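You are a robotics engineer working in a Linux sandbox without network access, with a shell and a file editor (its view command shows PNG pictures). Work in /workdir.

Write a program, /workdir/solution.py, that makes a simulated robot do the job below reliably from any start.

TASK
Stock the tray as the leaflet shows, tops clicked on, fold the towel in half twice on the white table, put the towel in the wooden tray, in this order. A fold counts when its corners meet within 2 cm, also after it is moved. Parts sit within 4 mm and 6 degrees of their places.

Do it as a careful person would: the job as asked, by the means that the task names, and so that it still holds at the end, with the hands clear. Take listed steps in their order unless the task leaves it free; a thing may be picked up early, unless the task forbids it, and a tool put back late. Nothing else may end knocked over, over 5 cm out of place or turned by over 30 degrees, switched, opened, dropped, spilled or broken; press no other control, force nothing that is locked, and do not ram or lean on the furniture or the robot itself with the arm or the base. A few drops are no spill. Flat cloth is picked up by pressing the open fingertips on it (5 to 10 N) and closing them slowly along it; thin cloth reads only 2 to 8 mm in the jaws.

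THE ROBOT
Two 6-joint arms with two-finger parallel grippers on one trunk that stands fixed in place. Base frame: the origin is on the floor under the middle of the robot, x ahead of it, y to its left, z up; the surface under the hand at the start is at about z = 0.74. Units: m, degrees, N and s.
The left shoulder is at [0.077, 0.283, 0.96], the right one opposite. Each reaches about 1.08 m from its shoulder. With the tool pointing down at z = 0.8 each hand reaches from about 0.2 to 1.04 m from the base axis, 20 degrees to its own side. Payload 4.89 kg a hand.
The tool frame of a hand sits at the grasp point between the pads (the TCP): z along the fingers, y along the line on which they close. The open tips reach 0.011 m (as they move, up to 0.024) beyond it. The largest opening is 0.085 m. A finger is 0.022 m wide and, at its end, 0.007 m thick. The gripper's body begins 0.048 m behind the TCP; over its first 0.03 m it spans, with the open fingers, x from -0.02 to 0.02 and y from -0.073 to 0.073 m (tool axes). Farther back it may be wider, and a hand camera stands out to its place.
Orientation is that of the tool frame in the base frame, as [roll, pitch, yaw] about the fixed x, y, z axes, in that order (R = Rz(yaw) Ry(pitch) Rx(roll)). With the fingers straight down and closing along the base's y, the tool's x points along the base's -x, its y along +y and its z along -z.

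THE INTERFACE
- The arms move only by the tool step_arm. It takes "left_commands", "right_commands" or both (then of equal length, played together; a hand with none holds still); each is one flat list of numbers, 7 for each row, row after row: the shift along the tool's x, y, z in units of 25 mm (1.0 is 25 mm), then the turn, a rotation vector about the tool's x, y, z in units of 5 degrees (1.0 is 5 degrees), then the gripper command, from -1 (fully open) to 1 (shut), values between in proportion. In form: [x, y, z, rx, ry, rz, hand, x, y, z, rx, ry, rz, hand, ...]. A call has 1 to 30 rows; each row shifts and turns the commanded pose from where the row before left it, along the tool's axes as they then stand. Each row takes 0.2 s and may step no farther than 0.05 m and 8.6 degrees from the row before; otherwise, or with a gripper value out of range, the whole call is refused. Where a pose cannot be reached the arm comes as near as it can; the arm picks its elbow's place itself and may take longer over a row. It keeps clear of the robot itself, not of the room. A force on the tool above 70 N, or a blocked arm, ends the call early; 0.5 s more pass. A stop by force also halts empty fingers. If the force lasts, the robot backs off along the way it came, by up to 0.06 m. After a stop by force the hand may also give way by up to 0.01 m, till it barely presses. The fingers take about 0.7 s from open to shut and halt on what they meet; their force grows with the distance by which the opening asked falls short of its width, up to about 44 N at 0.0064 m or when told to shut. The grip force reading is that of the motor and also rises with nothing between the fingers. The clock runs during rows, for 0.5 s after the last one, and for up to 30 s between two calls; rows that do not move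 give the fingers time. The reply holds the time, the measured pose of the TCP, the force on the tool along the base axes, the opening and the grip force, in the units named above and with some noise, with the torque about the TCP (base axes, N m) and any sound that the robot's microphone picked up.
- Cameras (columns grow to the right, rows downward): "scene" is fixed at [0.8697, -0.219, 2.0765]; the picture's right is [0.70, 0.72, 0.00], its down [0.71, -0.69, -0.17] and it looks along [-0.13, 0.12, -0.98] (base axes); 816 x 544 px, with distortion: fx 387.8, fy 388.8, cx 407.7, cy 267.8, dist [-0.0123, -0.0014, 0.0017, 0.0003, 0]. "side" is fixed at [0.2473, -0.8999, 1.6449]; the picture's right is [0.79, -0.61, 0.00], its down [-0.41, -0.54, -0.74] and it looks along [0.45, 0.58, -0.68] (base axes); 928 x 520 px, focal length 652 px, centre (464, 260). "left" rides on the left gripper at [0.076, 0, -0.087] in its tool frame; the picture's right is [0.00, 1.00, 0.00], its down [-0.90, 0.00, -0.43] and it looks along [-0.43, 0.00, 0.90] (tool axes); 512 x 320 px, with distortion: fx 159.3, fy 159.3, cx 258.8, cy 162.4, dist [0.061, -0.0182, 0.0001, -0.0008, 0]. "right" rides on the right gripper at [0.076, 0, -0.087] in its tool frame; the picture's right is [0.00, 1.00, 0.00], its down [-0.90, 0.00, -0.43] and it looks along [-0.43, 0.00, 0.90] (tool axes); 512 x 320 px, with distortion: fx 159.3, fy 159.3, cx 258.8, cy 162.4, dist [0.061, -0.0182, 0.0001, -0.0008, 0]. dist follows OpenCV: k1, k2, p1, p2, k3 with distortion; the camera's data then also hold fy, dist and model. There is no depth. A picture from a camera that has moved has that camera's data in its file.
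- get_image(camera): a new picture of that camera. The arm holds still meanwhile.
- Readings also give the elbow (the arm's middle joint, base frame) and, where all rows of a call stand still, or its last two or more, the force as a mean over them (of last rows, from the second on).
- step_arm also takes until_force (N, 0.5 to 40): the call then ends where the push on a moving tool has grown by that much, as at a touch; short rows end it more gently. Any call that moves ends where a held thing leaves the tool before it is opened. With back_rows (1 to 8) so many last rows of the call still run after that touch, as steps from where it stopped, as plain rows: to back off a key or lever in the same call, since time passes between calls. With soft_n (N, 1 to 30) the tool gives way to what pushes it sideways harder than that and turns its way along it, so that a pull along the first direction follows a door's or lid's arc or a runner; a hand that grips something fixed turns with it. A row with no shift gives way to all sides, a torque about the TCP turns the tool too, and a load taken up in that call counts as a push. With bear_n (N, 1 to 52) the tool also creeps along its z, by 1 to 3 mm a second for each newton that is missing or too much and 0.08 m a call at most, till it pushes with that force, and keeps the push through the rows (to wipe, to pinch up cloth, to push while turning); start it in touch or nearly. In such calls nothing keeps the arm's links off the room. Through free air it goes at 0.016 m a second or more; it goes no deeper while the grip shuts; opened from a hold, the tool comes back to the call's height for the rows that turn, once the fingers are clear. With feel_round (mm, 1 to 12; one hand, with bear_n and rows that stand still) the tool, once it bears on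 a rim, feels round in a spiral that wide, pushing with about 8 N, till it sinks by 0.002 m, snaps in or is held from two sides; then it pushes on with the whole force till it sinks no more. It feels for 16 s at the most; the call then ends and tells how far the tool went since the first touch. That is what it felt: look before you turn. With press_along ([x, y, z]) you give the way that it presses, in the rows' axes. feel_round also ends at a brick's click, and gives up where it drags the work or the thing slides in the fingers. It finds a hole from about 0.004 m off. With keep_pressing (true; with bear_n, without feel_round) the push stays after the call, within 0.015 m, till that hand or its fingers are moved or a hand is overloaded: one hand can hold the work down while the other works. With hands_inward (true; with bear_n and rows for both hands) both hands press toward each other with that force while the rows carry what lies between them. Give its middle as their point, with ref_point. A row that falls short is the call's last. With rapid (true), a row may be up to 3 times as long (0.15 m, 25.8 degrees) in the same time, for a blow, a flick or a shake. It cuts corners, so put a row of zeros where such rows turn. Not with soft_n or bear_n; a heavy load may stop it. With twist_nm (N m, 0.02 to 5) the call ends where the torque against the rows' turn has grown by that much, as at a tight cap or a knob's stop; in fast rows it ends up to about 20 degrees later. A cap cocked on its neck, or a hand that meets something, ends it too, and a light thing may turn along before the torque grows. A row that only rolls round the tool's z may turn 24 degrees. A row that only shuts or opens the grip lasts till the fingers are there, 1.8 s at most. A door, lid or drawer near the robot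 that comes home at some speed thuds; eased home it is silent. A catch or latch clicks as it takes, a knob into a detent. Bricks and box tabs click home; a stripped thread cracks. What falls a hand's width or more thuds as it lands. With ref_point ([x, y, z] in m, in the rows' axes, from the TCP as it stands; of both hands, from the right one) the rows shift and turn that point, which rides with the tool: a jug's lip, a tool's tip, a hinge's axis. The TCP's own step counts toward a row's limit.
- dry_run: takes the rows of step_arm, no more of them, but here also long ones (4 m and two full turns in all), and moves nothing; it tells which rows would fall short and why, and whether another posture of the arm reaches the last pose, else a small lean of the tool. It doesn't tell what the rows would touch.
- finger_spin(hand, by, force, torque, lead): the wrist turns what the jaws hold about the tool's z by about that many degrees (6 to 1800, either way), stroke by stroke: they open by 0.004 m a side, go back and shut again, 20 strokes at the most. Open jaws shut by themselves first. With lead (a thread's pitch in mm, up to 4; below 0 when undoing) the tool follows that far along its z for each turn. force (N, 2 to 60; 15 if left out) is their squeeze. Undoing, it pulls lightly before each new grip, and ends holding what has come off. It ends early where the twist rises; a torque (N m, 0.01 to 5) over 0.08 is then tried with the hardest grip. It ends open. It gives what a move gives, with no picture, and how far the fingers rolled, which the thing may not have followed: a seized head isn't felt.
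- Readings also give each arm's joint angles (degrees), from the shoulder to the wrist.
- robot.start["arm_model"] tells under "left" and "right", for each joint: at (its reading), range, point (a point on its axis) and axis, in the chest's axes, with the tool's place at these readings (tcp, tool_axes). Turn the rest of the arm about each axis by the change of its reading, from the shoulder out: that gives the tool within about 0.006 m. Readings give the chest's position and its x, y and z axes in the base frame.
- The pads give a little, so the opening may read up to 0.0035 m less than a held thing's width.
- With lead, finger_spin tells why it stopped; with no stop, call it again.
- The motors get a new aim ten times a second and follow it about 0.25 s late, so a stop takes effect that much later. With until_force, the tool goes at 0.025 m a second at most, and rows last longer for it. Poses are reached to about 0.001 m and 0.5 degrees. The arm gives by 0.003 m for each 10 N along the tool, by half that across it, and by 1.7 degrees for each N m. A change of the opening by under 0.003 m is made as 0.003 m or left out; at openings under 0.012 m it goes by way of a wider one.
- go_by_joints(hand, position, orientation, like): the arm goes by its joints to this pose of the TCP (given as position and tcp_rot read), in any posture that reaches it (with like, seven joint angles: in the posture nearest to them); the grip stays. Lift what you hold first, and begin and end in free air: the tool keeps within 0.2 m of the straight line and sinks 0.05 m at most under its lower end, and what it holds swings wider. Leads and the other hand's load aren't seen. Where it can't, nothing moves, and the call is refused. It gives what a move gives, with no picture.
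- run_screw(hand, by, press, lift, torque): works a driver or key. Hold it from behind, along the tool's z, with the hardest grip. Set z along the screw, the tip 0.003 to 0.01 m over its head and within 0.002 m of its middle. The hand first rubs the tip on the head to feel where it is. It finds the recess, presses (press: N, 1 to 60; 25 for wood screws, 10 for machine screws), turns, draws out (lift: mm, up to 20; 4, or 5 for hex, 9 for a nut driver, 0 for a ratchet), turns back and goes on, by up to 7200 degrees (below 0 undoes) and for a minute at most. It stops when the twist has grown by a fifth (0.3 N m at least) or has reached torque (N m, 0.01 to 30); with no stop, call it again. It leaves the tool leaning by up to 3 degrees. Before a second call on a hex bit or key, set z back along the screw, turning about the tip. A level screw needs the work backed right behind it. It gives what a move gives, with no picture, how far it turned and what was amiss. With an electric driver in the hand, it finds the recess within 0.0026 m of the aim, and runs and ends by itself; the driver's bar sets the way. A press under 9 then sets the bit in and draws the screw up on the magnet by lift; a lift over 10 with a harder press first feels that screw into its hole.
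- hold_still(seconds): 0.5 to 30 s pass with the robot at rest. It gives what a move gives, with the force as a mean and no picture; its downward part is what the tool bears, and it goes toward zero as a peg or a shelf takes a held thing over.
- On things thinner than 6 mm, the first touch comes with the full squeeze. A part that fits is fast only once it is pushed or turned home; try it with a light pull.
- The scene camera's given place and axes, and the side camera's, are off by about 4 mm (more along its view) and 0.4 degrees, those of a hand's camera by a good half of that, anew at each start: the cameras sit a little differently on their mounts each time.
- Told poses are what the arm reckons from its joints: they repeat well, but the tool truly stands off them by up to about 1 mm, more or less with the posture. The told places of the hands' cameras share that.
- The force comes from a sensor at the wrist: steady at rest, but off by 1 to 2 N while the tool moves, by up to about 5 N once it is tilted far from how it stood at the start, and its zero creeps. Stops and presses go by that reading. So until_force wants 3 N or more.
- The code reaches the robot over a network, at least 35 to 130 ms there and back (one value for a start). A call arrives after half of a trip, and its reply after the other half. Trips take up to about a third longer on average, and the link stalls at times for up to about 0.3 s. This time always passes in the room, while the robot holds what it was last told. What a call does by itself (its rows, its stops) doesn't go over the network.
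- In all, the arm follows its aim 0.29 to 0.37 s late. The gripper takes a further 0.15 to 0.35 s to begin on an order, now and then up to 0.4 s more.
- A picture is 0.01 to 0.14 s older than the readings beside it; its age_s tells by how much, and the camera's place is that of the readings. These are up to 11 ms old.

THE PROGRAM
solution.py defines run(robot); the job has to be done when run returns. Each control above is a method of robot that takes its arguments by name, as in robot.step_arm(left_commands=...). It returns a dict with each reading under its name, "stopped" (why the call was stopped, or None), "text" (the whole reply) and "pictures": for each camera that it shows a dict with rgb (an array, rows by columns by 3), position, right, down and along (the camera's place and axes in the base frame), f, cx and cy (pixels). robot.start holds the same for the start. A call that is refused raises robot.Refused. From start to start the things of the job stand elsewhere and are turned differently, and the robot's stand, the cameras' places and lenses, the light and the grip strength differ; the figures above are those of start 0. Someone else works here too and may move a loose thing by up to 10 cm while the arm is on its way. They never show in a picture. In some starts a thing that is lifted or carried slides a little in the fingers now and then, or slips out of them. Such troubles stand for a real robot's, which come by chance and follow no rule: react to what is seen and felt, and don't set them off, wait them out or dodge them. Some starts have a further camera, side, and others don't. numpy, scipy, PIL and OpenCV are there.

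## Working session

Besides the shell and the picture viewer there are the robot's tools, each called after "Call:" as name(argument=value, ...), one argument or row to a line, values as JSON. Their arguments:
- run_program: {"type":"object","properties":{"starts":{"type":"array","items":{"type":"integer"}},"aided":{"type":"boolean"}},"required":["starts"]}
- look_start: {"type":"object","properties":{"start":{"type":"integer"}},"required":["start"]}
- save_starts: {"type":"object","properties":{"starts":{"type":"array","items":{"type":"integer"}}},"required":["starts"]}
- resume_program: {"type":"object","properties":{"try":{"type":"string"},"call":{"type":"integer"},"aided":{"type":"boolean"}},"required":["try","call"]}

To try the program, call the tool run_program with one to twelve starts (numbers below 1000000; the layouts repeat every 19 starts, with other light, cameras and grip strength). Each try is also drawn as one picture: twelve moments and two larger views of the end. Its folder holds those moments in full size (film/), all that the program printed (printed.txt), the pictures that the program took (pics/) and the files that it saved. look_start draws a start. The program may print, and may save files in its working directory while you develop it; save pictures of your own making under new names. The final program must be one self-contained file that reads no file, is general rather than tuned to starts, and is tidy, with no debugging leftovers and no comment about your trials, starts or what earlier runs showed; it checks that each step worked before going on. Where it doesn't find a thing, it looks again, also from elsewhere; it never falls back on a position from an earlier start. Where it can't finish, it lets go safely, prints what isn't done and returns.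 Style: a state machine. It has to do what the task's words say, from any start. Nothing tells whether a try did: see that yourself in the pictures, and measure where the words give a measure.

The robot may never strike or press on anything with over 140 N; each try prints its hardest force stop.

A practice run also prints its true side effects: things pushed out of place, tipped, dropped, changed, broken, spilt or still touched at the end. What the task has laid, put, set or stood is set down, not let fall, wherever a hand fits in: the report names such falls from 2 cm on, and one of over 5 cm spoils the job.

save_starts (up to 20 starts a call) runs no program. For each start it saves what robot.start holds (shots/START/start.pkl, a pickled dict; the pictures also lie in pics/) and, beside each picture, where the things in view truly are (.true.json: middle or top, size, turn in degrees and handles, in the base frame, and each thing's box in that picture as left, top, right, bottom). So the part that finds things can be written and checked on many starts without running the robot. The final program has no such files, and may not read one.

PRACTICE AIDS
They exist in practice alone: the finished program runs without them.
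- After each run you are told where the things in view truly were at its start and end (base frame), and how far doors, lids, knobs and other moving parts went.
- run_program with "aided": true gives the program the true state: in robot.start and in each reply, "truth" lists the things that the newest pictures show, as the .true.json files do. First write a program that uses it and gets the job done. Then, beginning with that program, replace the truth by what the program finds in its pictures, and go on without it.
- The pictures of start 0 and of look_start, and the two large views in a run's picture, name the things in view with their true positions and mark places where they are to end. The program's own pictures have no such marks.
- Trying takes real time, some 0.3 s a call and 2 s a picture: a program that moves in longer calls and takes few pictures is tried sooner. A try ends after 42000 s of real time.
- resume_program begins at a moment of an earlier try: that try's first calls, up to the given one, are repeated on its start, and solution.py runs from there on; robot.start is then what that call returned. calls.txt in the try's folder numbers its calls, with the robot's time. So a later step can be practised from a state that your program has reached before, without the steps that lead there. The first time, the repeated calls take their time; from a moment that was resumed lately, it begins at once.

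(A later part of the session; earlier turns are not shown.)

```bash
cd /workdir && cat dev/src/a_geometry.py dev/src/e_worker.py dev/src/z_main.py
```

```text
import copy
import re
from collections import Counter
from dataclasses import dataclass
from itertools import product

import cv2
import numpy as np
from scipy.ndimage import gaussian_filter1d
from scipy.optimize import least_squares
from scipy.sparse import coo_matrix, csgraph
from scipy.spatial import cKDTree
from scipy.spatial.transform import Rotation, Slerp

HANDS = ("left", "right")
SIDE = {"left": 1.0, "right": -1.0}
OTHER = {"left": "right", "right": "left"}
AHEAD, LEFT, UP = np.eye(3)
OPEN = 0.085
CAMERA = np.array([0.076, 0.0, -0.087])
CAMERA_AXES = np.array([[0.0, 1.0, 0.0], [-0.902, 0.0, -0.431], [-0.431, 0.0, 0.902]])
MOUNT_SPREAD = np.array([0.003, 0.003, 0.006, 0.005, 0.005, 0.005])

TABLE, TABLE_Z = np.array([0.70, 1.20]), 0.74
TRAY, TRAY_TOP, TRAY_FLOOR = np.array([0.28, 0.284]), 0.766, 0.746
WELLS = np.array([[0.102, 0.066 * k, 0.0] for k in (1.5, 0.5, -0.5, -1.5)])
HOLLOW, HOLLOW_MIDDLE = np.array([0.198, 0.27]), np.array([-0.034, 0.0, 0.0])
HOLDER = np.array([0.10, 0.044])


class Trouble(Exception):
    """A step did not turn out as it should."""


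# ---------------------------------------------------------------- geometry

def unit(v):
    v = np.asarray(v, float)
    return v / (np.linalg.norm(v, axis=-1, keepdims=True) + 1e-12)


def heading(deg):
    return np.array([np.cos(np.radians(deg)), np.sin(np.radians(deg)), 0.0])


def bearing(v):
    return np.degrees(np.arctan2(v[1], v[0]))


def turn(axis, deg):
    return Rotation.from_rotvec(unit(axis) * np.radians(deg)).as_matrix()


def tool(yaw=0.0, pitch=0.0):
    """Fingers down and closing along y, swung forward by pitch, then turned by yaw."""
    return turn(UP, yaw) @ turn([0, 1, 0], -pitch) @ np.diag([-1.0, 1.0, -1.0])


def at(xy, z):
    return np.array([xy[0], xy[1], z], float)


def apart(a, b):
    """The level distance between two points."""
    return float(np.hypot(a[0] - b[0], a[1] - b[1]))


def raised(pose, by):
    return pose[0] + by * UP, pose[1]


def angle_between(a, b):
    return np.degrees(np.arccos(np.clip((np.sum(a * b) - 1) / 2, -1, 1)))


def frame(axis):
    """A rotation whose z is the given axis."""
    z = unit(axis)
    x = unit(np.cross([0, 1, 0] if abs(z[1]) < 0.9 else [1, 0, 0], z))
    return np.c_[x, np.cross(z, x), z]


def circle(count):
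    a = np.linspace(0, 2 * np.pi, count, endpoint=False)
    return np.c_[np.cos(a), np.sin(a), 0 * a]


def square(reach, step):
    a = np.arange(-reach, reach + step / 2, step)
    return np.stack(np.meshgrid(a, a, [0.0]), -1).reshape(-1, 3)


def ramp(value, low, high):
    return np.clip((value - low) / (high - low), 0, 1)


def effort(a, b):
    """The number of full-speed rows between two poses."""
    return max(np.linalg.norm(b[0] - a[0]) / 0.048, angle_between(a[1], b[1]) / 8.3)


def length(poses):
    return sum(effort(a, b) for a, b in zip(poses, poses[1:]))


def sweep(poses, count):
    """count poses, evenly spaced in effort, from just after the first pose to the last."""
    marks = np.cumsum([0.0] + [effort(a, b) + 1e-6 for a, b in zip(poses, poses[1:])])
    ts = np.minimum(np.linspace(0, marks[-1], count + 1)[1:], marks[-1])
    places = np.array([np.interp(ts, marks, column) for column in np.array([p for p, _ in poses]).T]).T
    return list(zip(places, Slerp(marks, Rotation.from_matrix([R for _, R in poses]))(ts).as_matrix()))


# ---------------------------------------------------------------- the arms

def azimuth(hand, p):
    """The direction in which the arm lies when its hand hangs over p."""
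    d = np.array(p[:2]) - [0.06, 0.42 * SIDE[hand]]
    return bearing(d) + SIDE[hand] * np.degrees(np.arcsin(0.134 / max(np.linalg.norm(d), 0.2)))


def posture(hand, pose, bend=16, fold=148):
    """The wrist's roll and the places of the elbow and the wrist joints; None if the pose is out of easy reach."""
    (p, R), side = pose, SIDE[hand]
    base, flange = np.array([0.06, 0.42 * side, 0.96]), p - 0.242 * R[:, 2]
    out = heading(azimuth(hand, flange))
    across = np.array([-out[1], out[0], 0.0])
    if apart(flange, base) < 0.2 or abs(R[:, 2] @ across) > 0.95:
        return None
    link = unit(np.cross(R[:, 2], across))
    wrist = flange - 0.1 * link
    x, z = (wrist - base) @ out, wrist[2] - base[2]
    elbow = np.arccos(np.clip((x * x + z * z - 0.425 ** 2 - 0.392 ** 2) / (2 * 0.425 * 0.392), -1, 1))
    shoulder = np.arctan2(x, z) - np.arctan2(0.392 * np.sin(elbow), 0.425 + 0.392 * np.cos(elbow))
    nod = np.degrees(shoulder + elbow + np.arctan2(link[2], link @ out))
    roll = np.degrees(np.arctan2(R[:, 1] @ link, -R[:, 0] @ link))
    if not (bend < np.degrees(elbow) < fold and shoulder > -0.6 and -50 < nod < 255 and abs(roll) < 173 - bend / 2):
        return None
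    return roll, np.array([base + 0.425 * (np.sin(shoulder) * out + np.cos(shoulder) * UP),
                           wrist + 0.127 * side * across, wrist, flange])


def leaning(hand, p, yaw=None):
    """The pose at p with the fingers down, or leaning outward just enough to be reached."""
    out = azimuth(hand, p)
    for lean in range(0, 91, 3):
        pose = np.array(p, float), turn(heading(out - 90), lean) @ tool(out if yaw is None else yaw)
        if posture(hand, pose, 26):
            break
    return pose


def within(hand, pose):
    """The pose, drawn in or pushed out just enough to be reached."""
    out = heading(azimuth(hand, pose[0]))
    shifted = [(pose[0] + d * out, pose[1]) for d in sorted(np.arange(-20, 11) / 100, key=abs)]
    return next((pose for pose in shifted if posture(hand, pose, 14)), pose)


def tip_reach(opening):
    """How far the fingertips stand beyond the tool's origin."""
    return 0.025 - 0.014 * (opening / OPEN) ** 2.4


def hand_spheres(opening):
    """The fingers (first 18), the gripper's body, its camera and the wrist, as x, y, z, radius in tool axes."""
    tip, half = tip_reach(opening), opening / 2
    finger = [(x, half + 0.004, tip - d, 0.0045) for x in (-0.0075, 0, 0.0075) for d in (0.0045, 0.012)]
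    finger += [(x, half + 0.006, tip - 0.022, 0.007) for x in (-0.005, 0.005)] + [(0, half + 0.009, tip - 0.035, 0.011)]
    knuckle = [(0, half + 0.014, tip - 0.049, 0.014), (0, 0.032 + 0.5 * half, -0.052, 0.02), (0, 0.045, -0.075, 0.022)]
    body = [(0, 0, -0.068, 0.021), (0, 0, -0.105, 0.042), (0, 0, -0.15, 0.045), (0, 0, -0.2, 0.05),
            (0.082, 0, -0.098, 0.028), (0.05, 0, -0.12, 0.015), (-0.048, 0, -0.13, 0.022)]
    return np.array([(x, s * y, z, r) for x, y, z, r in finger + knuckle for s in (-1, 1)] + body)


def carried(spheres, pose):
    return np.c_[spheres[:, :3] @ pose[1].T + pose[0], spheres[:, 3]]


def arm_spheres(hand, pose):
    """The forearm and the wrist; none if the pose is out of reach."""
    arm = posture(hand, pose, 0)
    joints = np.vstack([np.linspace(*arm[1][:2], 6), arm[1][2:]]) if arm else np.zeros((0, 3))
    return np.c_[joints, np.full(len(joints), 0.062)]


def whole_arm(hand, pose):
    return np.vstack([arm_spheres(hand, pose), carried(hand_spheres(OPEN)[18:], pose)])


def between(a, b):
    """The least gap between two sets of spheres."""
    return (np.linalg.norm(a[:, None, :3] - b[:, :3], axis=-1) - a[:, 3:] - b[:, 3]).min(initial=1.0)


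class Rig:
    """Moves the hands through poses given in the base frame."""

    def __init__(self, robot):
        self.robot, self.reply = robot, robot.start
        self.opening = {hand: OPEN if self.width(hand) > 0.08 else 0.0 for hand in HANDS}
        self.clicks = 0

    def pose(self, hand):
        R = Rotation.from_euler("xyz", self.reply[hand + "_tcp_rot"], degrees=True).as_matrix()
        return np.array(self.reply[hand + "_position"], float), R

    def width(self, hand):
        return self.reply[hand + "_width"]

    def listen(self, reply):
        self.clicks += bool(re.search("heard.*(click|snap)", reply["text"]))
        return reply

    def play(self, paths, openings=None, **options):
        """Runs one pose a row for each hand in paths. Returns why it was stopped, or None."""
        rows, widths = {}, {}
        for hand, path in paths.items():
            widths[hand] = np.broadcast_to((openings or {}).get(hand, self.opening[hand]), len(path))
            rows[hand] = [[*R0.T @ (p - p0) / 0.025, *Rotation.from_matrix(R0.T @ R).as_rotvec(degrees=True) / 5,
                           np.clip(1 - 2 * w / OPEN, -1, 1)]
                          for (p0, R0), (p, R), w in zip([self.pose(hand)] + path, path, widths[hand])]
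            self.opening[hand] = float(widths[hand][-1])
        for k in range(0, max(map(len, rows.values())), 30):
            commands = {hand + "_commands": np.ravel(r[k:k + 30]).tolist() for hand, r in rows.items()}
            self.reply = self.listen(self.robot.step_arm(**commands, **options))
            if self.reply["stopped"]:
                break
        return self.reply["stopped"]

    def move(self, goals, pace=1.0, openings=None, rest=0, **options):
        """goals: for each hand the poses to pass through. pace: the share of the top speed."""
        ways = {hand: [self.pose(hand)] + list(poses) for hand, poses in goals.items()}
        count = int(max(map(length, ways.values())) / pace) + 1
        return self.play({hand: sweep(way, count) + way[-1:] * rest for hand, way in ways.items()}, openings, **options)

    def go(self, hand, *poses, opening=None, **options):
        return self.move({hand: poses}, openings=None if opening is None else {hand: opening}, **options)

    def shift(self, hand, by, **options):
        p, R = self.pose(hand)
        return self.go(hand, (p + by, R), **options)

    def settle(self, hands, rows=3):
        return self.play({hand: [self.pose(hand)] * rows for hand in hands})

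    def grip(self, hand, opening, rows=1, **options):
        widths = np.linspace(min(self.width(hand), OPEN), opening, rows + 1)[1:]
        return self.play({hand: [self.pose(hand)] * rows}, {hand: widths}, **options)

    def press(self, hand, force, seconds, **options):
        """Bears straight down with this force."""
        pose = self.pose(hand)
        return self.play({hand: [pose] * round(seconds / 0.2)}, bear_n=force, press_along=(-pose[1][2]).tolist(), **options)

    def picture(self, camera):
        return self.listen(self.robot.get_image(camera=camera))["pictures"][camera]


# ---------------------------------------------------------------- looking, going, taking and setting down

ORIGIN = np.zeros(3), np.eye(3)


class Worker:
    def __init__(self, robot):
        self.rig, self.room = Rig(robot), None
        self.mount = {camera: np.zeros(6) for camera in ("left", "right", "scene", "side")}
        self.held, self.taken, self.fallen = dict.fromkeys(HANDS), {}, set()

    def view(self, camera):
        view = View(self.rig.picture(camera), self.mount[camera])
        for hand in HANDS:
            pose, spheres = self.rig.pose(hand), hand_spheres(min(self.rig.width(hand), OPEN))
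            view.hide(carried(spheres[:-5] if hand == camera else spheres, pose) + [0, 0, 0, 0.002])
            if hand != camera:
                view.hide(arm_spheres(hand, pose) + [0, 0, 0, 0.008])
        return view

    def bulk(self, hand, opening=0.0):
        """The spheres of a hand with what it holds, or with all the room between its fingers, in tool axes."""
        width = min(max(self.rig.width(hand), opening), OPEN)
        inner = [self.held[hand].spheres()] if self.held[hand] else [hand_spheres(share * width)[:18] for share in (0, 0.33, 0.66)]
        return np.vstack([hand_spheres(width)] + inner)

    def way(self, hand, goal, opening=0.0):
        plan = self.room.low_way if self.held[hand] else self.room.way
        return plan(hand, self.rig.pose(hand), goal, self.bulk(hand, opening))

    def travel(self, opening=None, **goals):
        """Takes the named hands to their poses over whatever is in the way; an idle hand makes room first."""
        ways = {hand: self.way(hand, goal, opening or 0.0) for hand, goal in goals.items()}
        for hand, way in ways.items():
            idle, there = OTHER[hand], whole_arm(OTHER[hand], self.rig.pose(OTHER[hand]))
            if idle not in goals and goals[hand] is not PARKED[hand] and effort(self.rig.pose(idle), PARKED[idle]) > 0.5 \
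                    and min(between(whole_arm(hand, pose), there) for pose in sweep(way, 12)) < 0.1:
                self.travel(**{idle: PARKED[idle]})
        openings = {}
        for hand in ways if opening is not None else ():
            if opening > self.rig.opening[hand] and ways[hand][0][0][2] > self.rig.pose(hand)[0][2] + 0.01:
                self.rig.go(hand, ways[hand].pop(0))
            openings[hand] = opening
        self.follow(ways, openings)

    def follow(self, ways, openings):
        def short():
            return max(np.linalg.norm(self.rig.pose(hand)[0] - way[-1][0]) for hand, way in ways.items())

        stopped = self.rig.move(ways, 0.45 if any(self.held[hand] for hand in ways) else 1.0, openings, rest=1)
        if not stopped and short() > 0.002:
            stopped = self.rig.settle(ways)
        if stopped or short() > 0.012:
            raise Trouble(f"a hand did not get where it should ({stopped})")

    def safe(self, hand, p, R=None):
        """The pose at p, raised till it is well clear of everything."""
        for rise in np.arange(0, 0.2, 0.02):
            pose = leaning(hand, p + rise * UP, 0) if R is None else (p + rise * UP, R)
            if self.room.clearance(hand, [pose], hand_spheres(OPEN)) > 0.025:
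                return pose
        return PARKED[hand]

    def examine(self, hand, part, like, opening=OPEN):
        """Looks at a part from close above and corrects its pose. Returns whether it is there."""
        room, misses = self.room, 0
        for _ in range(4):
            point = part.point(part.kind.telling) if part.upright or part.name == "pourer" else part.middle()
            distance = 0.17 if part.lying and part.name != "pourer" else 0.125
            self.travel(opening, **{hand: room.lookout(hand, point, like, opening, distance + 0.02 * misses)})
            view = self.view(hand)
            if part.name == "pourer":
                chart = Chart(point - 0.045, point + 0.045, 0.001)
                plug = chart.peaks(likeness("pourer", chart, view)[0] * chart.near(point, 0.025))[0][1]
                seen = fit_part([view], "pourer", resting("pourer", room.ground(plug)), 0.0048)
            else:
                seen = fit_part([view], part.name, resting(part.name, room.ground(point), part.name in self.fallen), 0.02)
            if seen.score < part.kind.sure:
                if misses:
                    return False
                like, misses = turn(UP, -50 * SIDE[hand]) @ like, 1
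                continue
            off = apart(seen.foot, part.foot)
            part.foot, part.axes, part.score = seen.foot, seen.axes, seen.score
            if off < (0.005 if part.name in self.fallen else 0.015):
                break
        return True

    def has(self, hand):
        """Whether the hand still holds its part."""
        return self.held[hand] is not None and self.rig.width(hand) > self.taken[hand].width / 2

    def lower(self, hand, pose):
        """Goes down to a pose, slowly at the end, till something bears. Returns how far above the pose that was."""
        if not self.rig.go(hand, raised(pose, 0.004), pace=0.1, until_force=5):
            self.rig.go(hand, raised(pose, -0.009), pace=0.03, until_force=4)
        return self.rig.pose(hand)[0][2] - pose[0][2]

    def shut_on(self, hand, part, grasp):
        """Shuts the jaws on a part and notes how it sits in them."""
        self.rig.grip(hand, 0.0)
        if not grasp.width - 0.0055 < self.rig.width(hand) < grasp.width + 0.003:
            self.rig.grip(hand, grasp.opening)
            raise Trouble(f"the {part.name} is not in the jaws")
        held = part.moved(self.rig.pose(hand), ORIGIN)
        self.held[hand] = Part(part.name, held.foot * [1, 0, 1], frame(held.axes[:, 2] * [1, 0, 1]))
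        self.taken[hand] = grasp

    def take(self, hand, part, grasp):
        self.travel(grasp.opening, **{hand: raised(grasp.pose, part.posts()[:, 3].max() + 0.04 - grasp.pose[0][2])})
        if self.rig.go(hand, grasp.pose, pace=0.1, until_force=6, rest=1):
            self.rig.shift(hand, 0.05 * UP)
            raise Trouble(f"the fingers met something on the way to the {part.name}")
        self.shut_on(hand, part, grasp)
        self.room.loose.remove(part)
        self.rig.shift(hand, 0.01 * UP, pace=0.15)

    def let_go(self, hand):
        """Opens the hand a little and draws it back along its fingers, till they are clear of the part."""
        depth = tip_reach(0) + 0.012 - self.held[hand].spheres()[:, 2].min()
        self.rig.grip(hand, self.rig.width(hand) + 0.016, rows=3)
        self.held[hand] = None
        self.rig.shift(hand, -depth * self.rig.pose(hand)[1][:, 2], pace=0.4)


# ---------------------------------------------------------------- the whole job

PATIENCE = 14       # troubles borne in the stocking, and as many again with the towel


class Job(Folder):
    def run(self):
        state, troubles, rounds = self.overview, Counter(), Counter()
        while state:
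            try:
                rounds[state.__name__] += 1
                if rounds[state.__name__] > {"uncover": 4, "make_room": 8}.get(state.__name__, 80):
                    raise Trouble(f"{state.__name__} does not help")
                state = state()
            except (Trouble, self.rig.robot.Refused) as trouble:
                print(trouble)
                troubles[bool(self.steps)] += 1
                if troubles[bool(self.steps)] > PATIENCE:
                    return self.give_up()
                state = self.regroup if not self.steps else self.overview if state in (self.overview, self.calibrate) else self.recover

    def give_up(self):
        """Lets go safely and tells what is not done."""
        undone = [f"the {name} for well {well + 1}" for name, well in self.steps] + ["a fold of the towel"] * (2 - self.folds)
        print("Not done: " + ", ".join(undone + ["the towel in the tray"]))
        for hand in HANDS if self.room else ():
            try:
                if self.has(hand):
                    self.set_down(hand)
                elif self.holds(hand):
                    self.lay_heap(hand, self.spot(0.2))
                self.travel(OPEN, **{hand: PARKED[hand]})
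            except (Trouble, self.rig.robot.Refused) as trouble:
                print(trouble)


def run(robot):
    Job(robot).run()
```

```bash
cd /workdir && cat dev/src/f_cloth.py dev/src/d_room.py
```

```text
# ---------------------------------------------------------------- seeing the towel

LONG, SHORT, CHECK = 0.44, 0.293, 0.0493
LONG_MARGINS, SHORT_MARGINS = (0.0075, 0.039), (0.015, 0.0305)     # from an edge to the first stripe along it
PATTERNS = [(a, b)[::order] for a in LONG_MARGINS for b in SHORT_MARGINS for order in (1, -1)]


def redness(colours):
    """0 off the towel's stripes, 0.05 to 0.2 on them and more than twice that where they cross."""
    r, g, b = np.moveaxis(colours, -1, 0)
    return np.float32((r - g) / (r + g + 0.03) * ramp(r - g, 0.02, 0.05) * ramp((g - b) / (np.maximum(r - b, 0) + 0.02), 0.36, 0.24))


def largest(mask, link):
    """The largest patch of a mask, its pieces linked over the kernel link."""
    count, labels, stats, _ = cv2.connectedComponentsWithStats(cv2.dilate(np.uint8(mask), link))
    return mask & (labels == 1 + stats[1:, cv2.CC_STAT_AREA].argmax()) if count > 1 else mask


def edge_ways(outward):
    """The ways out over the two edges of a corner that points toward this bearing."""
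    return np.array([heading(outward + a)[:2] for a in (-45, 45)])


@dataclass
class Corner:
    point: np.ndarray
    pattern: tuple      # the margins at the edges to the right and to the left of the way in which it points
    flaw: float         # the area (mm2) on which the stripes are not as on a flat corner

    @property
    def neat(self):
        return self.flaw < 50


class Cloth:
    """The towel as a view sees it lying round a point."""

    def __init__(self, view, point, reach=0.2):
        self.chart, self.z = Chart(point - reach, point + reach, 0.001), point[2]
        colours, self.seen = self.chart.draw(view, self.z)
        self.red = redness(colours) * self.seen
        stripes = largest(cv2.morphologyEx(np.uint8(self.red > 0.055), cv2.MORPH_OPEN, self.chart.disc(0.002)) > 0, self.chart.disc(0.004))
        smooth, ring = cv2.GaussianBlur(self.red, (0, 0), 1.2), cv2.circle(np.zeros((51, 51), np.uint8), (25, 25), 25, 1)
        _, _, stats, middles = cv2.connectedComponentsWithStats(np.uint8(stripes & (smooth > np.clip(1.7 * cv2.dilate(smooth, ring), 0.1, 0.33))))
        self.crossings = self.chart.low + middles[1:][stats[1:, cv2.CC_STAT_AREA] > 70, ::-1] * self.chart.step
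        self.points = self.chart.xy[stripes]
        self.there = len(self.points) > 150

    def extreme(self, outward):
        """The red point that stands out farthest toward this bearing."""
        if not self.there:
            raise Trouble("the towel is not where it should be")
        return at(self.points[np.argsort(self.points @ heading(outward)[:2])[-12:]].mean(0), self.z)

    def outline(self, outward):
        """The corner of all that is red, for cloth that lies about square to the table."""
        near = self.points[np.linalg.norm(self.points - self.extreme(outward)[:2], axis=1) < 0.065]
        signs = np.sign(heading(outward)[:2])
        return at(np.sort(near * signs, axis=0)[-10:].mean(0) * signs, self.z)

    def crossing(self, near):
        if not len(self.crossings):
            raise Trouble("the towel's checks are not to be seen")
        return self.crossings[np.linalg.norm(self.crossings - near, axis=1).argmin()]

    def fit(self, crossing, outward, pattern, border):
        """The corner of this pattern beyond a crossing. border: the width that is to be bare round it."""
        ways = edge_ways(outward)
        steps = np.array([crossing - self.crossing(crossing - CHECK * way) for way in ways]) / CHECK
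        if np.linalg.norm(steps - ways, axis=1).max() > 0.5 or min(pattern) < 0:
            return Corner(self.extreme(outward), pattern, np.inf)
        point = crossing + pattern @ unit(steps)
        inside = np.stack(np.meshgrid(*[np.arange(-border, a + CHECK + 0.008, 0.001) for a in pattern]), -1)
        off = np.abs((inside - pattern + CHECK / 2) % CHECK - CHECK / 2).min(-1)
        places = crossing + (pattern - inside) @ steps
        red, seen = self.chart.read(self.red, places), self.chart.read(self.seen, places) > 0.5
        stripe, bare = (off < 0.005) & (inside.min(-1) > 0.003), (off > 0.0115) | (inside.min(-1) < -0.003)
        wrong = stripe & seen & (red < 0.025) | bare & (red > 0.1)
        return Corner(at(point, self.z), pattern, np.count_nonzero(wrong))

    def corner(self, outward):
        """The corner of a single layer that points toward this bearing."""
        crossing = self.crossing(1000 * heading(outward)[:2])
        best = min((self.fit(crossing, outward, pattern, 0.02) for pattern in PATTERNS), key=lambda corner: corner.flaw)
        return best if best.neat else Corner(self.extreme(180 + (outward - 180) * 2 / 3), best.pattern, best.flaw)

    def stacked(self, outward):
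        """The corner of several layers that points toward this bearing. Its stripes may be five times as flawed."""
        point, ways = self.outline(outward), edge_ways(outward)
        crossing = self.crossing(point[:2] - 0.037 * ways.sum(0))
        pattern = tuple(ways @ (point[:2] - crossing))
        corner = self.fit(crossing, outward, pattern, 0.02)
        return Corner(point, pattern, corner.flaw / 5)

    def uppermost(self, outward, near, pattern):
        """The corner of the uppermost layer, which has this pattern and lies near that point."""
        return self.fit(self.crossing(near[:2] - pattern @ edge_ways(outward)), outward, pattern, 0.0)

    def skew(self, near):
        """By how many degrees the stripes near a point are turned from the base's axes."""
        close = self.crossings[np.linalg.norm(self.crossings - near[:2], axis=1) < 0.125] @ [1, 1j]
        steps = (close[:, None] - close).ravel()
        return np.degrees(np.angle(np.sum(steps[np.abs(np.abs(steps) - CHECK) < 0.006] ** 4))) / 4

    def flattened(self, outward, near, pattern):
        """Where a corner that droops or is held up near that point would lie flat, told from a crossing well inside it."""
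        ways = edge_ways(outward + self.skew(near))
        inner = near[:2] - (np.array(pattern) + CHECK) @ ways
        return near + at(((ways @ (self.crossing(inner) - inner) + CHECK / 2) % CHECK - CHECK / 2) @ ways, 0)

    def beyond(self, side, tip, pattern):
        """How far the corner that is held at tip reaches beyond it, ahead and to the left, along the stripes."""
        axes = turn(UP, self.skew(tip))
        ahead = (self.flattened(45 * side, at(tip + [0.025, 0.015 * side, 0], self.z), pattern) - tip) @ axes[:, 0]
        along, across = ((self.points - tip[:2]) @ axes[:2, :2]).T
        return ahead, side * np.sort(side * across[(along > -0.1) & (along < -0.025)])[-20:].mean()


def hanging(view, top):
    """The rays to the stripes of the cloth that hangs from top, and where they pass its plumb line; None if it is not seen."""
    red = cv2.morphologyEx(np.uint8((redness(view.rgb / view.white) > 0.07) * view.free), cv2.MORPH_OPEN, np.ones((2, 2)))
    rays, ahead = view.rays(np.dstack(np.indices(red.shape, float)[::-1])), at(top - view.position, 0)
    points = view.position + rays * (ahead @ ahead / np.maximum(rays @ ahead, 1e-6))[..., None]
    cloth = largest((red > 0) & (np.linalg.norm((points - top)[..., :2], axis=-1) < 0.13) & (points[..., 2] > top[2] - 0.55), np.ones((25, 25)))
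    return points[cloth] if np.count_nonzero(cloth) > 100 else None


def lowest_end(views, top):
    """Where the stripes of the cloth that hangs from top end, and how wide each view sees it just above."""
    rows, ends, widths = list(0.05 * np.c_[np.eye(2), top[:2]]), [], []
    for view in views:
        points = hanging(view, top)
        if points is None:
            return None, []
        end = points[np.argsort(points[:, 2])[:15]].mean(0)
        across = unit(np.cross(UP, end - view.position))
        rows.append([*across[:2], across @ end])
        ends.append(end)
        widths.append(np.ptp(points[points[:, 2] < end[2] + 0.03] @ across))
    xy = np.linalg.lstsq(np.array(rows)[:, :2], np.array(rows)[:, 2], rcond=None)[0]
    heights = [v.position[2] + (end - v.position)[2] * apart(xy, v.position) / apart(end, v.position) for v, end in zip(views, ends)]
    return at(xy, np.median(heights)), widths


# ---------------------------------------------------------------- keeping clear of things

PARKED = {"left": (np.array([0.36, 0.42, 1.15]), tool(10)), "right": (np.array([0.36, -0.5, 1.15]), tool(-20))}
SEAT = {"pourer": 0.09, "top": 0.051}       # the height of its foot over that of its bearer
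STRAY, SPOUT, PLUG = 0.1, 0.0065, 0.014


@dataclass
class Grasp:
    pose: tuple
    width: float        # what the jaws read once they hold the part
    opening: float      # their opening on the way there


def box_gap(points, place, size, top):
    d = np.abs((points - at(place, TABLE_Z)) @ turn(UP, place[2])) - [*size / 2, top - TABLE_Z]
    return np.linalg.norm(np.maximum(d, 0), axis=-1) + np.minimum(d.max(axis=-1), 0)


def post_gap(points, posts):
    """The distance of each point to the nearest upright cylinder (rows of x, y, radius, top)."""
    side = np.hypot(points[:, :1] - posts[:, 0], points[:, 1:2] - posts[:, 1]) - posts[:, 2]
    over = points[:, 2:3] - posts[:, 3]
    gap = np.hypot(np.maximum(side, 0), np.maximum(over, 0)) + np.minimum(np.maximum(side, over), 0)
    return gap.min(axis=1, initial=1.0)


def halfway(start, goal):
    """The orientation halfway between two poses, by the short way round and by the long one."""
    half = sweep([start, goal], 2)[0][1]
    return half, turn(UP, 180) @ half


class Room:
    """What is known to stand where, and the poses and ways that keep clear of it."""

    def __init__(self, table, tray, holder, leaflet):
        self.table, self.tray, self.holder, self.leaflet = table, tray, holder, leaflet
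        self.loose, self.done, self.towel = [], [], np.zeros((0, 4))

    def well(self, k, z=TRAY_FLOOR):
        return at(self.tray, z) + turn(UP, self.tray[2]) @ WELLS[k]

    def seated(self, step):
        """The part of a step as it stands in its place."""
        name, well = step
        return Part(name, self.well(well) + SEAT.get(name, 0) * UP, np.eye(3))

    def posts(self, target=None, towel=True, wary=0.0):
        """The posts of all parts but the target, and of the towel. wary: how far loose parts may have strayed."""
        loose = [part.posts() + [0, 0, wary, 0] for part in self.loose if part is not target]
        return np.vstack(loose + [self.seated(step).posts() for step in self.done] + [self.towel[:len(self.towel) * towel]])

    def in_hollow(self, points):
        """How far each point lies inside the walls of the tray's compartment."""
        local = (points - at(self.tray, 0)) @ turn(UP, self.tray[2]) - HOLLOW_MIDDLE
        return (HOLLOW / 2 - np.abs(local[..., :2])).min(axis=-1)

    def floor(self, points):
        return np.where(self.in_hollow(points) > 0, TRAY_FLOOR, TABLE_Z)

    def ground(self, xy):
        return at(xy, self.floor(at(xy, 0)))

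    def fixed_gap(self, points):
        """The distance of each point to the tray's sides, the holder, the leaflet and the walls."""
        back, across, up = ((points - at(self.leaflet, TABLE_Z)) @ turn(UP, self.leaflet[2])).T
        sides, inside = np.c_[0.485 * up - 0.875 * (back + 0.1), np.abs(across) - 0.215, up - 0.27], self.in_hollow(points)
        tray = np.where(inside > 0, np.hypot(inside, np.maximum(points[:, 2] - TRAY_TOP, 0)), box_gap(points, self.tray, TRAY, TRAY_TOP))
        return np.min([tray, box_gap(points, self.holder, HOLDER, TABLE_Z + 0.02),
                       np.linalg.norm(np.maximum(sides, 0), axis=1) + np.minimum(sides.max(axis=1), 0),
                       self.table[0] + 0.35 - points[:, 0], self.table[1] + 0.68 - points[:, 1]], axis=0)

    def free_gap(self, points):
        """The distance of each point to all that stands or lies on the table, and to the table's edges."""
        return np.min([self.fixed_gap(points), post_gap(points, self.posts()), (TABLE / 2 - np.abs(points[:, :2] - self.table)).min(axis=1)], axis=0)

    def gap(self, spheres, **options):
        """The least distance of these spheres to anything."""
        gaps = np.minimum(self.fixed_gap(spheres[:, :3]), post_gap(spheres[:, :3], self.posts(**options))) - spheres[:, 3]
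        return min(gaps.min(), 10 * (spheres[:, 2] - spheres[:, 3] - self.floor(spheres[:, :3])).min())

    def clearance(self, hand, poses, spheres, bend=16, **options):
        """The least gap of the arm and these spheres of its hand over the poses; below 0 if one is out of reach."""
        postures = [posture(hand, pose, bend) for pose in poses]
        if None in postures or np.abs(np.diff([roll for roll, _ in postures])).max(initial=0) > 90:
            return -1.0
        swept = np.vstack([np.vstack([arm_spheres(hand, pose), carried(spheres, pose)]) for pose in poses])
        return min(self.gap(swept, **options), between(swept, whole_arm(OTHER[hand], PARKED[OTHER[hand]])) - 0.05)

    def way(self, hand, start, goal, spheres):
        """Poses that lead from start to goal over whatever is in the way."""
        tried = []
        for rise, half in product(np.arange(0, 0.36, 0.02), halfway(start, goal)):
            a, b = (within(hand, (at(p, max(p[2], min(start[0][2], goal[0][2]) + rise)), R)) for p, R in (start, goal))
            way = [a, within(hand, ((a[0] + b[0]) / 2, half)), b]
            gap = self.clearance(hand, sweep(way, int(2 * length(way)) + 2), spheres, 6, wary=STRAY)
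            if gap > 0.012:
                return way + [goal]
            tried.append((gap, way + [goal]))
        gap, way = max(tried, key=lambda t: t[0])
        if gap < -0.02:
            raise Trouble(f"no clear way for the {hand} hand")
        return way

    def toll(self, hand, chart):
        """How unwelcome each cell is to a load: for what it would be lifted over, near the table's edges, and where the arm is ill at ease."""
        points, posts = chart.points(TABLE_Z + 0.01).reshape(-1, 3), self.posts()
        side = np.hypot(points[:, :1] - posts[:, 0], points[:, 1:2] - posts[:, 1]) - posts[:, 2]
        lift = (ramp(side - np.maximum(posts[:, 3] - 0.8, 0), 0.055, 0.04) * (posts[:, 3] - TABLE_Z)).max(axis=1, initial=0)
        lift += 0.026 * ramp(self.fixed_gap(points), 0.055, 0.04) + 0.25 * ramp(self.fixed_gap(points + 0.15 * UP), 0.1, 0.07)
        inside = (TABLE / 2 - np.abs(points[:, :2] - self.table)).min(axis=1)
        reach = np.linalg.norm(points[:, :2] - [0.06, 0.42 * SIDE[hand]], axis=1)
        awkward = 40 * ramp(reach, 0.88, 0.92) + 30 * ramp(points[:, 1] - self.table[1], 0.47, 0.56)
        return (1 + 200 * lift) * (1 + 2 * ramp(inside, 0.17, 0.06)) + 150 * ramp(inside, 0.052, 0.025) + awkward

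    def skimming(self, hand, pose, spheres, margin):
        """The least height at which a pose keeps this margin, with the load a little above the ground; inf if there is none."""
        p, R = pose
        least = self.floor(p) + 0.01 - (spheres[:, :3] @ R[2] - spheres[:, 3]).min()
        margin = min(margin, abs(self.clearance(hand, [(at(p, least + 0.12), R)], spheres, 6)) / 2)
        return next((z for z in least + np.arange(0, 0.25, 0.005) if self.clearance(hand, [(at(p, z), R)], spheres, 6) > margin), np.inf)

    def low_way(self, hand, start, goal, spheres):
        """The way for a load: low over the table, and round things rather than over them."""
        chart = Chart(self.table - TABLE / 2, self.table + TABLE / 2, 0.01)
        places = chart.route(self.toll(hand, chart), start[0], goal[0])
        for half in halfway(start, goal):
            turns = Slerp([0, 0.5, 1], Rotation.from_matrix([start[1], half, goal[1]]))(np.linspace(0, 1, len(places))).as_matrix()
            level = [(at(xy, 0), R) for xy, R in zip(places, turns)]
            level = level[:1] + sweep(level, int(3 * length(level)) + 2)
            z = np.array([self.skimming(hand, pose, spheres, min(0.002 + 0.25 * apart(pose[0], start[0]), 0.012)) for pose in level])
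            z[[0, -1]] = np.maximum(z[[0, -1]], [start[0][2], goal[0][2]])
            if np.isfinite(z).all():
                steps = np.abs(np.arange(len(z)) - np.arange(len(z))[:, None])
                way = [raised(pose, height) for pose, height in zip(level, (z - 0.02 * np.maximum(steps - 1, 0)).max(axis=1))]
                if self.clearance(hand, way, spheres, 6) > 0:
                    return way + [goal]
        return self.way(hand, start, goal, spheres)

    def lookout(self, hand, point, like, opening, distance=0.125):
        """A pose near the orientation like whose camera sees the point from as straight above as may be."""
        out, spheres, options = azimuth(hand, point), hand_spheres(opening), []
        for R in [like] + [turn(heading(out - 90), lean) @ tool(out + yaw) for lean in (0, 15, 30, 45) for yaw in range(-150, 151, 30)]:
            for slant in (0, 12, 24, 36, 48):
                sight = turn(heading(out - 90), slant) @ -UP
                across, down, along = CAMERA_AXES @ R.T @ sight
                if abs(across) < 0.7 * along and -0.65 * along < down < -0.1 * along:
                    options += [(2 * slant + 0.2 * angle_between(R, like) + 400 * more, (point - (distance + more) * sight - R @ CAMERA, R))
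                                for more in (0, 0.02, 0.04, 0.06, 0.08, 0.1, 0.14)]
        for _, pose in sorted(options, key=lambda o: o[0]):
            if self.clearance(hand, [pose], spheres, 22, wary=STRAY) > 0.014:
                return pose
        raise Trouble(f"no place for the {hand} hand to look from")

    def grasp(self, hand, part, options):
        """Of the options (cost, pose, width), the grasp with the best mix of cost and room; None if none is safe."""
        for play in (0.018, 0.01, 0.007):
            scored = []
            for cost, pose, width in options:
                spheres = hand_spheres(width + play)
                gap = self.clearance(hand, [pose, raised(pose, 0.1)], spheres, target=part, towel=False)
                body = carried(spheres[18:], pose)
                if gap > 0.002 and (post_gap(body[:, :3], part.posts()) - body[:, 3]).min() > 0.003:
                    cloth = (post_gap(carried(spheres, pose)[:, :3], self.towel) - spheres[:, 3]).min()
                    scored.append((cost + 4000 * max(0.015 - gap, 0) + 1500 * max(0.01 - cloth, 0), Grasp(pose, width, width + play)))
            if scored:
                return min(scored, key=lambda s: s[0])[1]
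        return None

    def plain_grasp(self, hand, part, like, pitches=(0, 12, -12, 25, -25, 38, 50)):
        """A grasp across the part, with as little lean as may be."""
        kind, floor = part.kind, self.floor(part.middle())
        yaws = bearing(part.axes[:, 2]) + np.array([0, 180]) if part.lying else np.arange(0, 360, 15)
        if part.name == "pourer":
            holds = [(cost, part.point(along), kind.tips, width)
                     for cost, along, width in ((0, 0.0165, kind.width), (20, 0.009, kind.width), (30, -0.003, PLUG), (40, 0.035, SPOUT))]
        else:
            holds = [(0, part.point(0.035), 0.008, kind.width) if part.lying else (0, part.foot, kind.tips, kind.width)]
        options = [(cost + abs(pitch), pinching(point, floor + tips, yaw, pitch, width), width)
                   for cost, point, tips, width in holds for yaw in yaws for pitch in pitches]
        return self.grasp(hand, part, [(cost + 0.1 * angle_between(pose[1], like), pose, width) for cost, pose, width in options])

    def final_grasp(self, part):
        """The grasp with which the right hand can fit the part; None if there is none."""
        if not part.lying:
            return self.plain_grasp("right", part, tool(70), [0]) if part.upright else None
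        along, tips, width = (0.035, 0.0015, SPOUT) if part.name == "pourer" else (0.038, 0.007, part.kind.width)
        pose = pinching(part.point(along), self.floor(part.middle()) + tips, bearing(part.axes[:, 2]), -45, width)
        return self.grasp("right", part, [(0, pose, width)])


def pinching(point, tips, yaw, pitch, width):
    """The pose whose fingertips end at height tips, their lower corner at the point if they lean."""
    R = tool(yaw, pitch)
    corner = 0.008 * np.clip(pitch / 30, -1, 1)
    drop = abs((0.011 * np.sign(pitch) - corner) * np.sin(np.radians(pitch)))
    return at(point, tips + drop) - R @ [corner, 0, tip_reach(width)], R
```

```bash
cd /workdir && cat dev/src/h_stock.py
```

```text
# ---------------------------------------------------------------- stocking the tray

RIM = {"pourer": 0.0105, "top": 0.009}        # how far above its seat a part meets the rim; 0.02 at the wells
STEPS = [("oil", 0), ("vinegar", 1), ("pourer", 0), ("pourer", 1), ("salt", 2), ("pepper", 3), ("top", 2), ("top", 3)]
SURVEY = {"left": [(-0.2, 0.46), (-0.02, 0.46), (0.13, 0.42), (0.13, 0.22), (-0.02, 0.2), (-0.2, 0.2), (-0.17, -0.08)],
          "right": [(-0.17, -0.5), (-0.15, -0.3), (-0.02, -0.08)]}


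class Stocker(ClothWorker):
    """The states that stock the tray. Each state is a method that returns the next one."""

    def __init__(self, robot):
        super().__init__(robot)
        self.steps, self.part, self.hand, self.clicks = list(STEPS), None, "left", 0
        self.uncovered, self.rubbed = False, False

    def overview(self):
        self.rig.move({hand: [PARKED[hand]] for hand in HANDS}, openings=dict.fromkeys(HANDS, OPEN))
        for camera in ["scene", "scene"] + ["side"] * ("side" in self.rig.robot.start["pictures"]):
            view = self.view(camera)
            clear, table = find_table(view)
            found = [find_block(view, table, TRAY, range(-30, 31, 3)), find_block(view, table, HOLDER, range(-90, 90, 10)),
                     find_leaflet(view, table)]
            if clear > 0.3 and min(score for score, _ in found) > 0.4:
                self.room = Room(table, *(place for _, place in found))
                return self.calibrate
        raise Trouble("the table, the tray, the holder or the leaflet is not to be seen")

    def calibrate(self):
        """Finds the tray exactly, and with it how each camera sits on its mount."""
        room, scene = self.room, self.view("scene")
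        wells = (room.well(1, 0) + room.well(2, 0)) / 2
        rights = [self.safe("right", wells + offset, tool(yaw, pitch)) for offset, yaw, pitch in (
            ([-0.02, 0, 0.89], 0, 0), ([-0.05, 0, 0.88], 0, 35), ([-0.04, 0.02, 0.9], -80, 0), ([-0.04, -0.02, 0.9], 80, 0))]
        views = {hand: [] for hand in HANDS}
        for k, offset in enumerate(SURVEY["left"]):
            goals = {"left": self.safe("left", at(room.table + offset, 0.96)), "right": rights[k] if k < 4 else PARKED["right"]}
            self.travel(OPEN, **goals)
            for hand in HANDS[:2 if k < 4 else 1]:
                views[hand].append(self.view(hand))
        first, shifts = views["right"][0], square(0.03, 0.0015)
        room.tray[:2] += shifts[first.agreement(tray_outline(room.tray, first), shifts).argmax(), :2]
        x, share = fit_outline(views["right"], tray_outline, np.r_[room.tray, np.zeros(6)], np.r_[0.01, 0.01, 2, MOUNT_SPREAD],
                               (7, 5, 3, 2, 2), mounted=True)
        if share < 0.6:
            raise Trouble("the tray's wells are not clearly seen")
        room.table, room.tray, self.mount["right"] = room.table + x[:2] - room.tray[:2], x[:3], x[3:]
        shifts = np.arange(-0.035, 0.035, 0.001)[:, None] * AHEAD
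        room.table = room.table + shifts[sum(view.agreement(table_outline(room.table), shifts) for view in views["left"]).argmax(), :2]
        x, _ = fit_outline(views["left"], lambda x, view: joined(table_outline(x), tray_outline(room.tray, view)),
                           np.r_[room.table, np.zeros(6)], np.r_[0.01, 0.01, MOUNT_SPREAD], (6, 4, 2.5, 2), mounted=True)
        room.table, self.mount["left"] = x[:2], x[2:]
        self.mount["scene"], _ = fit_outline([scene], lambda x, view: joined(table_outline(room.table), tray_outline(room.tray, view)),
                                             np.zeros(6), 2 * MOUNT_SPREAD, (7, 5, 3, 2), mounted=True)
        room.holder, room.leaflet = find_block(scene, room.table, HOLDER, range(-90, 90, 5))[1], find_leaflet(scene, room.table)[1]
        return self.inventory(views["left"] + views["right"][:1])

    def survey(self):
        """Looks over the whole table anew."""
        room, views = self.room, {hand: [] for hand in HANDS}
        for k in range(len(SURVEY["left"])):
            goals = {hand: self.safe(hand, at(room.table + offsets[k], 0.96)) for hand, offsets in SURVEY.items() if k < len(offsets)}
            self.travel(OPEN, **{**PARKED, **goals})
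            for hand in goals:
                views[hand].append(self.view(hand))
        room.tray, room.done = follow_tray(views["right"], room.tray), STEPS[:len(STEPS) - len(self.steps)]
        for view, step in product(views["left"] + views["right"], room.done):
            view.hide(room.seated(step).slices() + [0, 0, 0, 0.004])
        return self.inventory(views["left"] + views["right"])

    def inventory(self, views):
        """Lists the towel and the parts that are still to be stocked; a doubtful one gets a close look."""
        room = self.room
        chart = Chart(room.table - TABLE / 2, room.table + TABLE / 2, 0.002)
        free = room.fixed_gap(chart.points(TABLE_Z + 0.01).reshape(-1, 3)).reshape(chart.xy.shape[:2]) > 0.002
        cloth = towel_mask(chart, views, TABLE_Z + 0.02)
        depth = cv2.distanceTransform(np.uint8(cloth), cv2.DIST_L2, 3)[::8, ::8] * chart.step
        tops = TABLE_Z + np.minimum(0.035 + depth[depth > 0], 0.07)
        room.towel, room.loose, spare = np.c_[chart.xy[::8, ::8][depth > 0], np.full(len(tops), 0.012), tops], [], {}
        for name in KINDS:
            wanted, allowed = sum(step[0] == name for step in self.steps), free.copy()
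            for part in room.loose:
                allowed &= ~chart.near(part.middle(), 0.033 if name != "pourer" else 0.027)
            found = candidates(name, chart, views, allowed, room.ground, name in self.fallen) if wanted else []
            room.loose, spare[name] = room.loose + found[:wanted], found[wanted:wanted + 3]
        doubtful = [part for part in room.loose if part.score < part.kind.sure + 0.08]
        while doubtful:
            part = doubtful.pop(0)
            hand = "left" if part.foot[1] > room.table[1] - 0.1 else "right"
            if not self.examine(hand, part, self.rig.pose(hand)[1]):
                room.loose.remove(part)
                room.loose += spare[part.name][:1]
                doubtful += spare[part.name][:1]
                del spare[part.name][:1]
        return self.choose if len(room.loose) == len(self.steps) or self.uncovered else self.uncover

    def choose(self):
        """Decides which part comes next, and how it is got."""
        if not self.steps:
            return self.stocked
        room, name = self.room, self.steps[0][0]
        found = sorted((part for part in room.loose if part.name == name), key=lambda part: part.foot[1])
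        bare = [part for part in found if part.lying and name != "pourer" or post_gap(at(part.middle(), TABLE_Z)[None], room.towel) > 0.012]
        for self.part in bare:
            if self.part.foot[1] < room.table[1] + 0.3 and room.final_grasp(self.part):
                return self.pick
            for self.hand in HANDS:
                if room.plain_grasp(self.hand, self.part, tool()):
                    return self.fetch
        if bare:
            return self.make_room
        if found or name in self.fallen:
            return self.uncover
        self.fallen.add(name)
        raise Trouble(f"no {name} is to be seen")

    def make_room(self):
        """Sets aside the neighbour of a part that can't be taken."""
        for part in sorted(self.room.loose, key=lambda part: apart(part.middle(), self.part.middle()))[1:]:
            for self.hand in HANDS:
                if apart(part.middle(), self.part.middle()) < 0.16 and self.room.plain_grasp(self.hand, part, tool()):
                    self.part = part
                    return self.fetch
        return self.drag

    def drag(self):
        """Draws a part that lies too near a wall into the open, under shut fingertips."""
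        rig, room, part = self.rig, self.room, self.part
        middle, top = part.middle(), part.posts()[:, 3].max()
        way = max(0.03 * circle(16), key=lambda way: min(room.fixed_gap(middle[None] + way)[0], post_gap(middle[None] + way, room.posts(part))[0]))
        for hand, pitch, yaw in product(HANDS[::-1], (0, 20), sorted(range(-150, 151, 30), key=abs)):
            pose = pinching(middle, top, yaw, pitch, 0.0)
            goal = pose[0] + way, pose[1]
            if not (part.upright and part.name != "top") and room.clearance(hand, [pose, goal], hand_spheres(0.0), target=part) > 0.002:
                self.travel(0.0, **{hand: raised(pose, 0.03)})
                self.lower(hand, pose)
                rig.press(hand, 3, 1.6)
                rig.shift(hand, way, pace=0.1, bear_n=3, press_along=(-pose[1][2]).tolist())
                rig.shift(hand, 0.05 * UP)
                return self.survey
        raise Trouble(f"there is no room to take the {part.name}")

    def uncover(self):
        """Moves the towel to the freest place, for it may hide a part or lie against one."""
        self.uncovered = True
        room, hand = self.room, self.pinch_up()
        spots = Chart(room.table + [-0.24, -0.04], room.table + [0.14, 0.48], 0.02).points(TABLE_Z + 0.012).reshape(-1, 3)
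        spots = spots[[bool(posture(hand, leaning(hand, at(spot, 1.33)))) for spot in spots]]
        self.lay_heap(hand, spots[room.free_gap(spots).argmax()])
        return self.survey

    def seize(self, hand, plan):
        """Looks at the chosen part once more and takes it by the grasp that plan gives. Returns whether there was one."""
        part = self.part
        grasp = plan(part)
        if not self.examine(hand, part, grasp.pose[1], 0.06):
            raise Trouble(f"the {part.name} is not where it was")
        grasp = plan(part)
        if grasp:
            self.take(hand, part, grasp)
        return grasp is not None

    def fetch(self):
        """Takes a part that the right hand can't fit from where it is."""
        hand, like = self.hand, tool(azimuth(self.hand, self.part.foot))
        if not self.seize(hand, lambda part: self.room.plain_grasp(hand, part, like)):
            return self.choose
        return self.hand_over if self.part.upright or self.part.lying else self.turn_over

    def passing(self, giver):
        """The giver's pose in which its top faces the other hand, and that hand's orientation."""
        held, taker, spheres = self.held[giver], OTHER[giver], hand_spheres(0.064)
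        tilt = turn(LEFT, -np.degrees(np.arctan2(held.axes[0, 2], held.axes[2, 2])))
        for ahead, z, y, yaw, pitch, roll, sign in product((0.1, 0.05, -0.02), (1.02, 1.08, 1.14), (0.0, 0.1, -0.1), (65, 75, 55), (70, 50),
                                                           range(0, 360, 45), (1, -1)):
            axes, point = tool(-yaw * SIDE[giver], pitch) @ turn(UP, roll), at([max(self.spot(ahead)[0], 0.52), y], z)
            pose, R = (point - axes @ tilt @ held.foot, axes @ tilt), axes @ turn([1, sign, 0], 180)
            if self.room.clearance(giver, [pose], spheres, 22) > 0.02 \
                    and self.room.clearance(taker, [(point - back * R[:, 2], R) for back in (0.02, 0.1)], spheres, 22) > 0.02:
                return pose, R
        raise Trouble("there is no room to pass the top on")

    def turn_over(self):
        """Passes a top that lay on its head to the other hand, which takes it the right way up."""
        rig, giver, taker = self.rig, self.hand, OTHER[self.hand]
        pose, R = self.passing(giver)
        part = self.held[giver].moved(ORIGIN, pose)
        width, tips = part.kind.width, part.kind.tips
        there, ready = ((part.point(tips) - (tip_reach(width) + back) * R[:, 2], R) for back in (0.0, 0.08))
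        self.travel(width + 0.022, **{taker: ready})
        self.follow({giver: self.way(giver, pose)}, {})
        if rig.go(taker, there, pace=0.15, until_force=6, rest=1):
            rig.go(taker, ready)
            raise Trouble("the top could not be passed on")
        self.shut_on(taker, part, Grasp(pinching(part.foot, TABLE_Z + tips, azimuth(taker, part.foot), 0, width), width, width + 0.022))
        self.let_go(giver)
        rig.go(taker, ready, pace=0.4)
        self.travel(**{giver: PARKED[giver]})
        self.hand = taker
        return self.hand_over

    def hand_over(self):
        self.set_down(self.hand)
        return self.choose

    def set_down(self, hand):
        """Sets the held part down in a free place, turned as the right hand needs it."""
        room, (p, R) = self.room, self.taken[hand].pose
        part = self.held[hand].moved(ORIGIN, (p, R))
        spots = Chart(room.table + [-0.24, -0.12], room.table + [-0.02, 0.2], 0.02).points(TABLE_Z + 0.012).reshape(-1, 3)
        for spot in spots[np.argsort(0.1 * spots[:, 1] + 0.05 * spots[:, 0] - np.minimum(room.free_gap(spots), 0.08))][:40]:
            for T in (turn(UP, a) for a in sorted(range(-165, 181, 15), key=abs)):
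                pose = at(spot, TABLE_Z) + T @ (p - room.ground(part.middle())), T @ R
                there = part.moved((p, R), pose)
                if room.clearance(hand, [raised(pose, 0.012), raised(pose, 0.12)], hand_spheres(part.kind.width + 0.016)) > 0.012 \
                        and (there.upright or abs(bearing(there.axes[:, 2])) < 80) and room.final_grasp(there):
                    self.travel(**{hand: raised(pose, 0.02)})
                    self.lower(hand, pose)
                    if not self.has(hand):
                        raise Trouble(f"the {part.name} slipped from the jaws")
                    self.let_go(hand)
                    room.loose.append(there)
                    return
        raise Trouble("no free place to set a part down")

    def pick(self):
        return self.fit if self.seize("right", self.room.final_grasp) else self.choose

    def seat(self):
        """Where the foot of the next part belongs."""
        return self.room.seated(self.steps[0]).foot

    def fit(self):
        """Puts the held part in its well or on its bearer."""
        rig, held, name = self.rig, self.held["right"], self.steps[0][0]
        pitch, rim = np.degrees(np.arctan2(-held.axes[0, 2], -held.axes[2, 2])), RIM.get(name, 0.02)
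        R = tool(self.room.tray[2] + (0 if abs(pitch) > 25 else 90), pitch)
        self.travel(right=(self.seat() - R @ held.foot + (rim + 0.02) * UP, R))
        self.clicks = rig.clicks
        for _ in range(3):
            pose = self.seat() - R @ held.foot, R
            rig.go("right", raised(pose, rim + 0.009), pace=0.2, rest=1)
            early = self.lower("right", pose)
            if abs(pitch) < 25 or early < 0.004 or abs(early - rim) < 0.0025 or not self.has("right"):
                break
            held.foot[2] += (early - rim) / np.cos(np.radians(pitch))       # it has slid along the fingers and met the rim
            rig.shift("right", 0.012 * UP)
        self.rubbed = name != "pourer" and early > 0.6 * rim and self.has("right")
        if self.rubbed:
            rig.press("right", 8, 1.0, feel_round=4)
        for force in {"pourer": (20, 35, 48), "top": (20,)}.get(name, ()):
            if rig.clicks == self.clicks and self.has("right"):
                rig.press("right", force, 2.4)
                rig.settle(["right"], 1)
        down = -0.012 < rig.pose("right")[0][2] - pose[0][2] < {"pourer": 0.006, "top": 0.003}.get(name, 0.011)
        if not self.has("right") or not down and rig.clicks == self.clicks:
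            rig.go("right", raised(pose, rim + 0.02), pace=0.3)
            raise Trouble(f"the {name} did not go into its place")
        self.let_go("right")
        return self.check

    def check(self):
        """A cruet or shaker has to be seen in its well; a top or pourer has to have clicked."""
        part = self.room.seated(self.steps[0])
        self.room.done = STEPS[:len(STEPS) - len(self.steps) + 1]
        if not ((self.rig.clicks > self.clicks or self.press_home(part)) if part.name in SEAT else self.in_well(part)):
            self.fallen.add(part.name)
            raise Trouble(f"the {part.name} is not fast in its place")
        self.steps.pop(0)
        return self.survey if self.rubbed else self.choose

    def in_well(self, part):
        self.travel(0.06, right=self.room.lookout("right", part.point(part.kind.telling), tool(90), 0.06))
        view = self.view("right")
        view, sure = (view.tinted(TINTS[part.name]), 0.15) if part.name in TINTS else (view, 0.35)
        return best_pose([view], part.name, [(part.foot, part.axes)], square(0.004, 0.001)).score > sure

    def press_home(self, part):
        """Presses on a top, or on a pourer's collar, with the fingertips. Returns whether it clicks."""
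        rig, (opening, height) = self.rig, (0.0095, 0.021) if part.name == "pourer" else (0.0, TOP.height)
        pose = part.point(height + tip_reach(opening)), tool(self.room.tray[2] + 90)
        rig.shift("right", 0.02 * UP)
        rig.go("right", raised(pose, 0.05), opening=opening, rest=3)
        rig.go("right", raised(pose, 0.014), pace=0.2)
        if -0.004 < self.lower("right", pose) < (0.012 if part.name == "pourer" else 0.006):
            for force in (30, 42, 52):
                if rig.clicks == self.clicks:
                    rig.press("right", force, 2.4)
        rig.shift("right", 0.05 * UP)
        return rig.clicks > self.clicks

    def recover(self):
        """Frees the hands before the table is looked over again. A part that was lost over its place is sought there first."""
        following = self.survey
        self.rig.settle(HANDS)
        for hand in HANDS:
            if self.has(hand):
                self.set_down(hand)
            elif self.held[hand]:
                part, self.held[hand] = self.held[hand].moved(ORIGIN, self.rig.pose(hand)), None
                self.fallen.add(part.name)
                if apart(part.foot, self.seat()) < 0.015:
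                    self.clicks, following = self.rig.clicks, self.check
        return following
```

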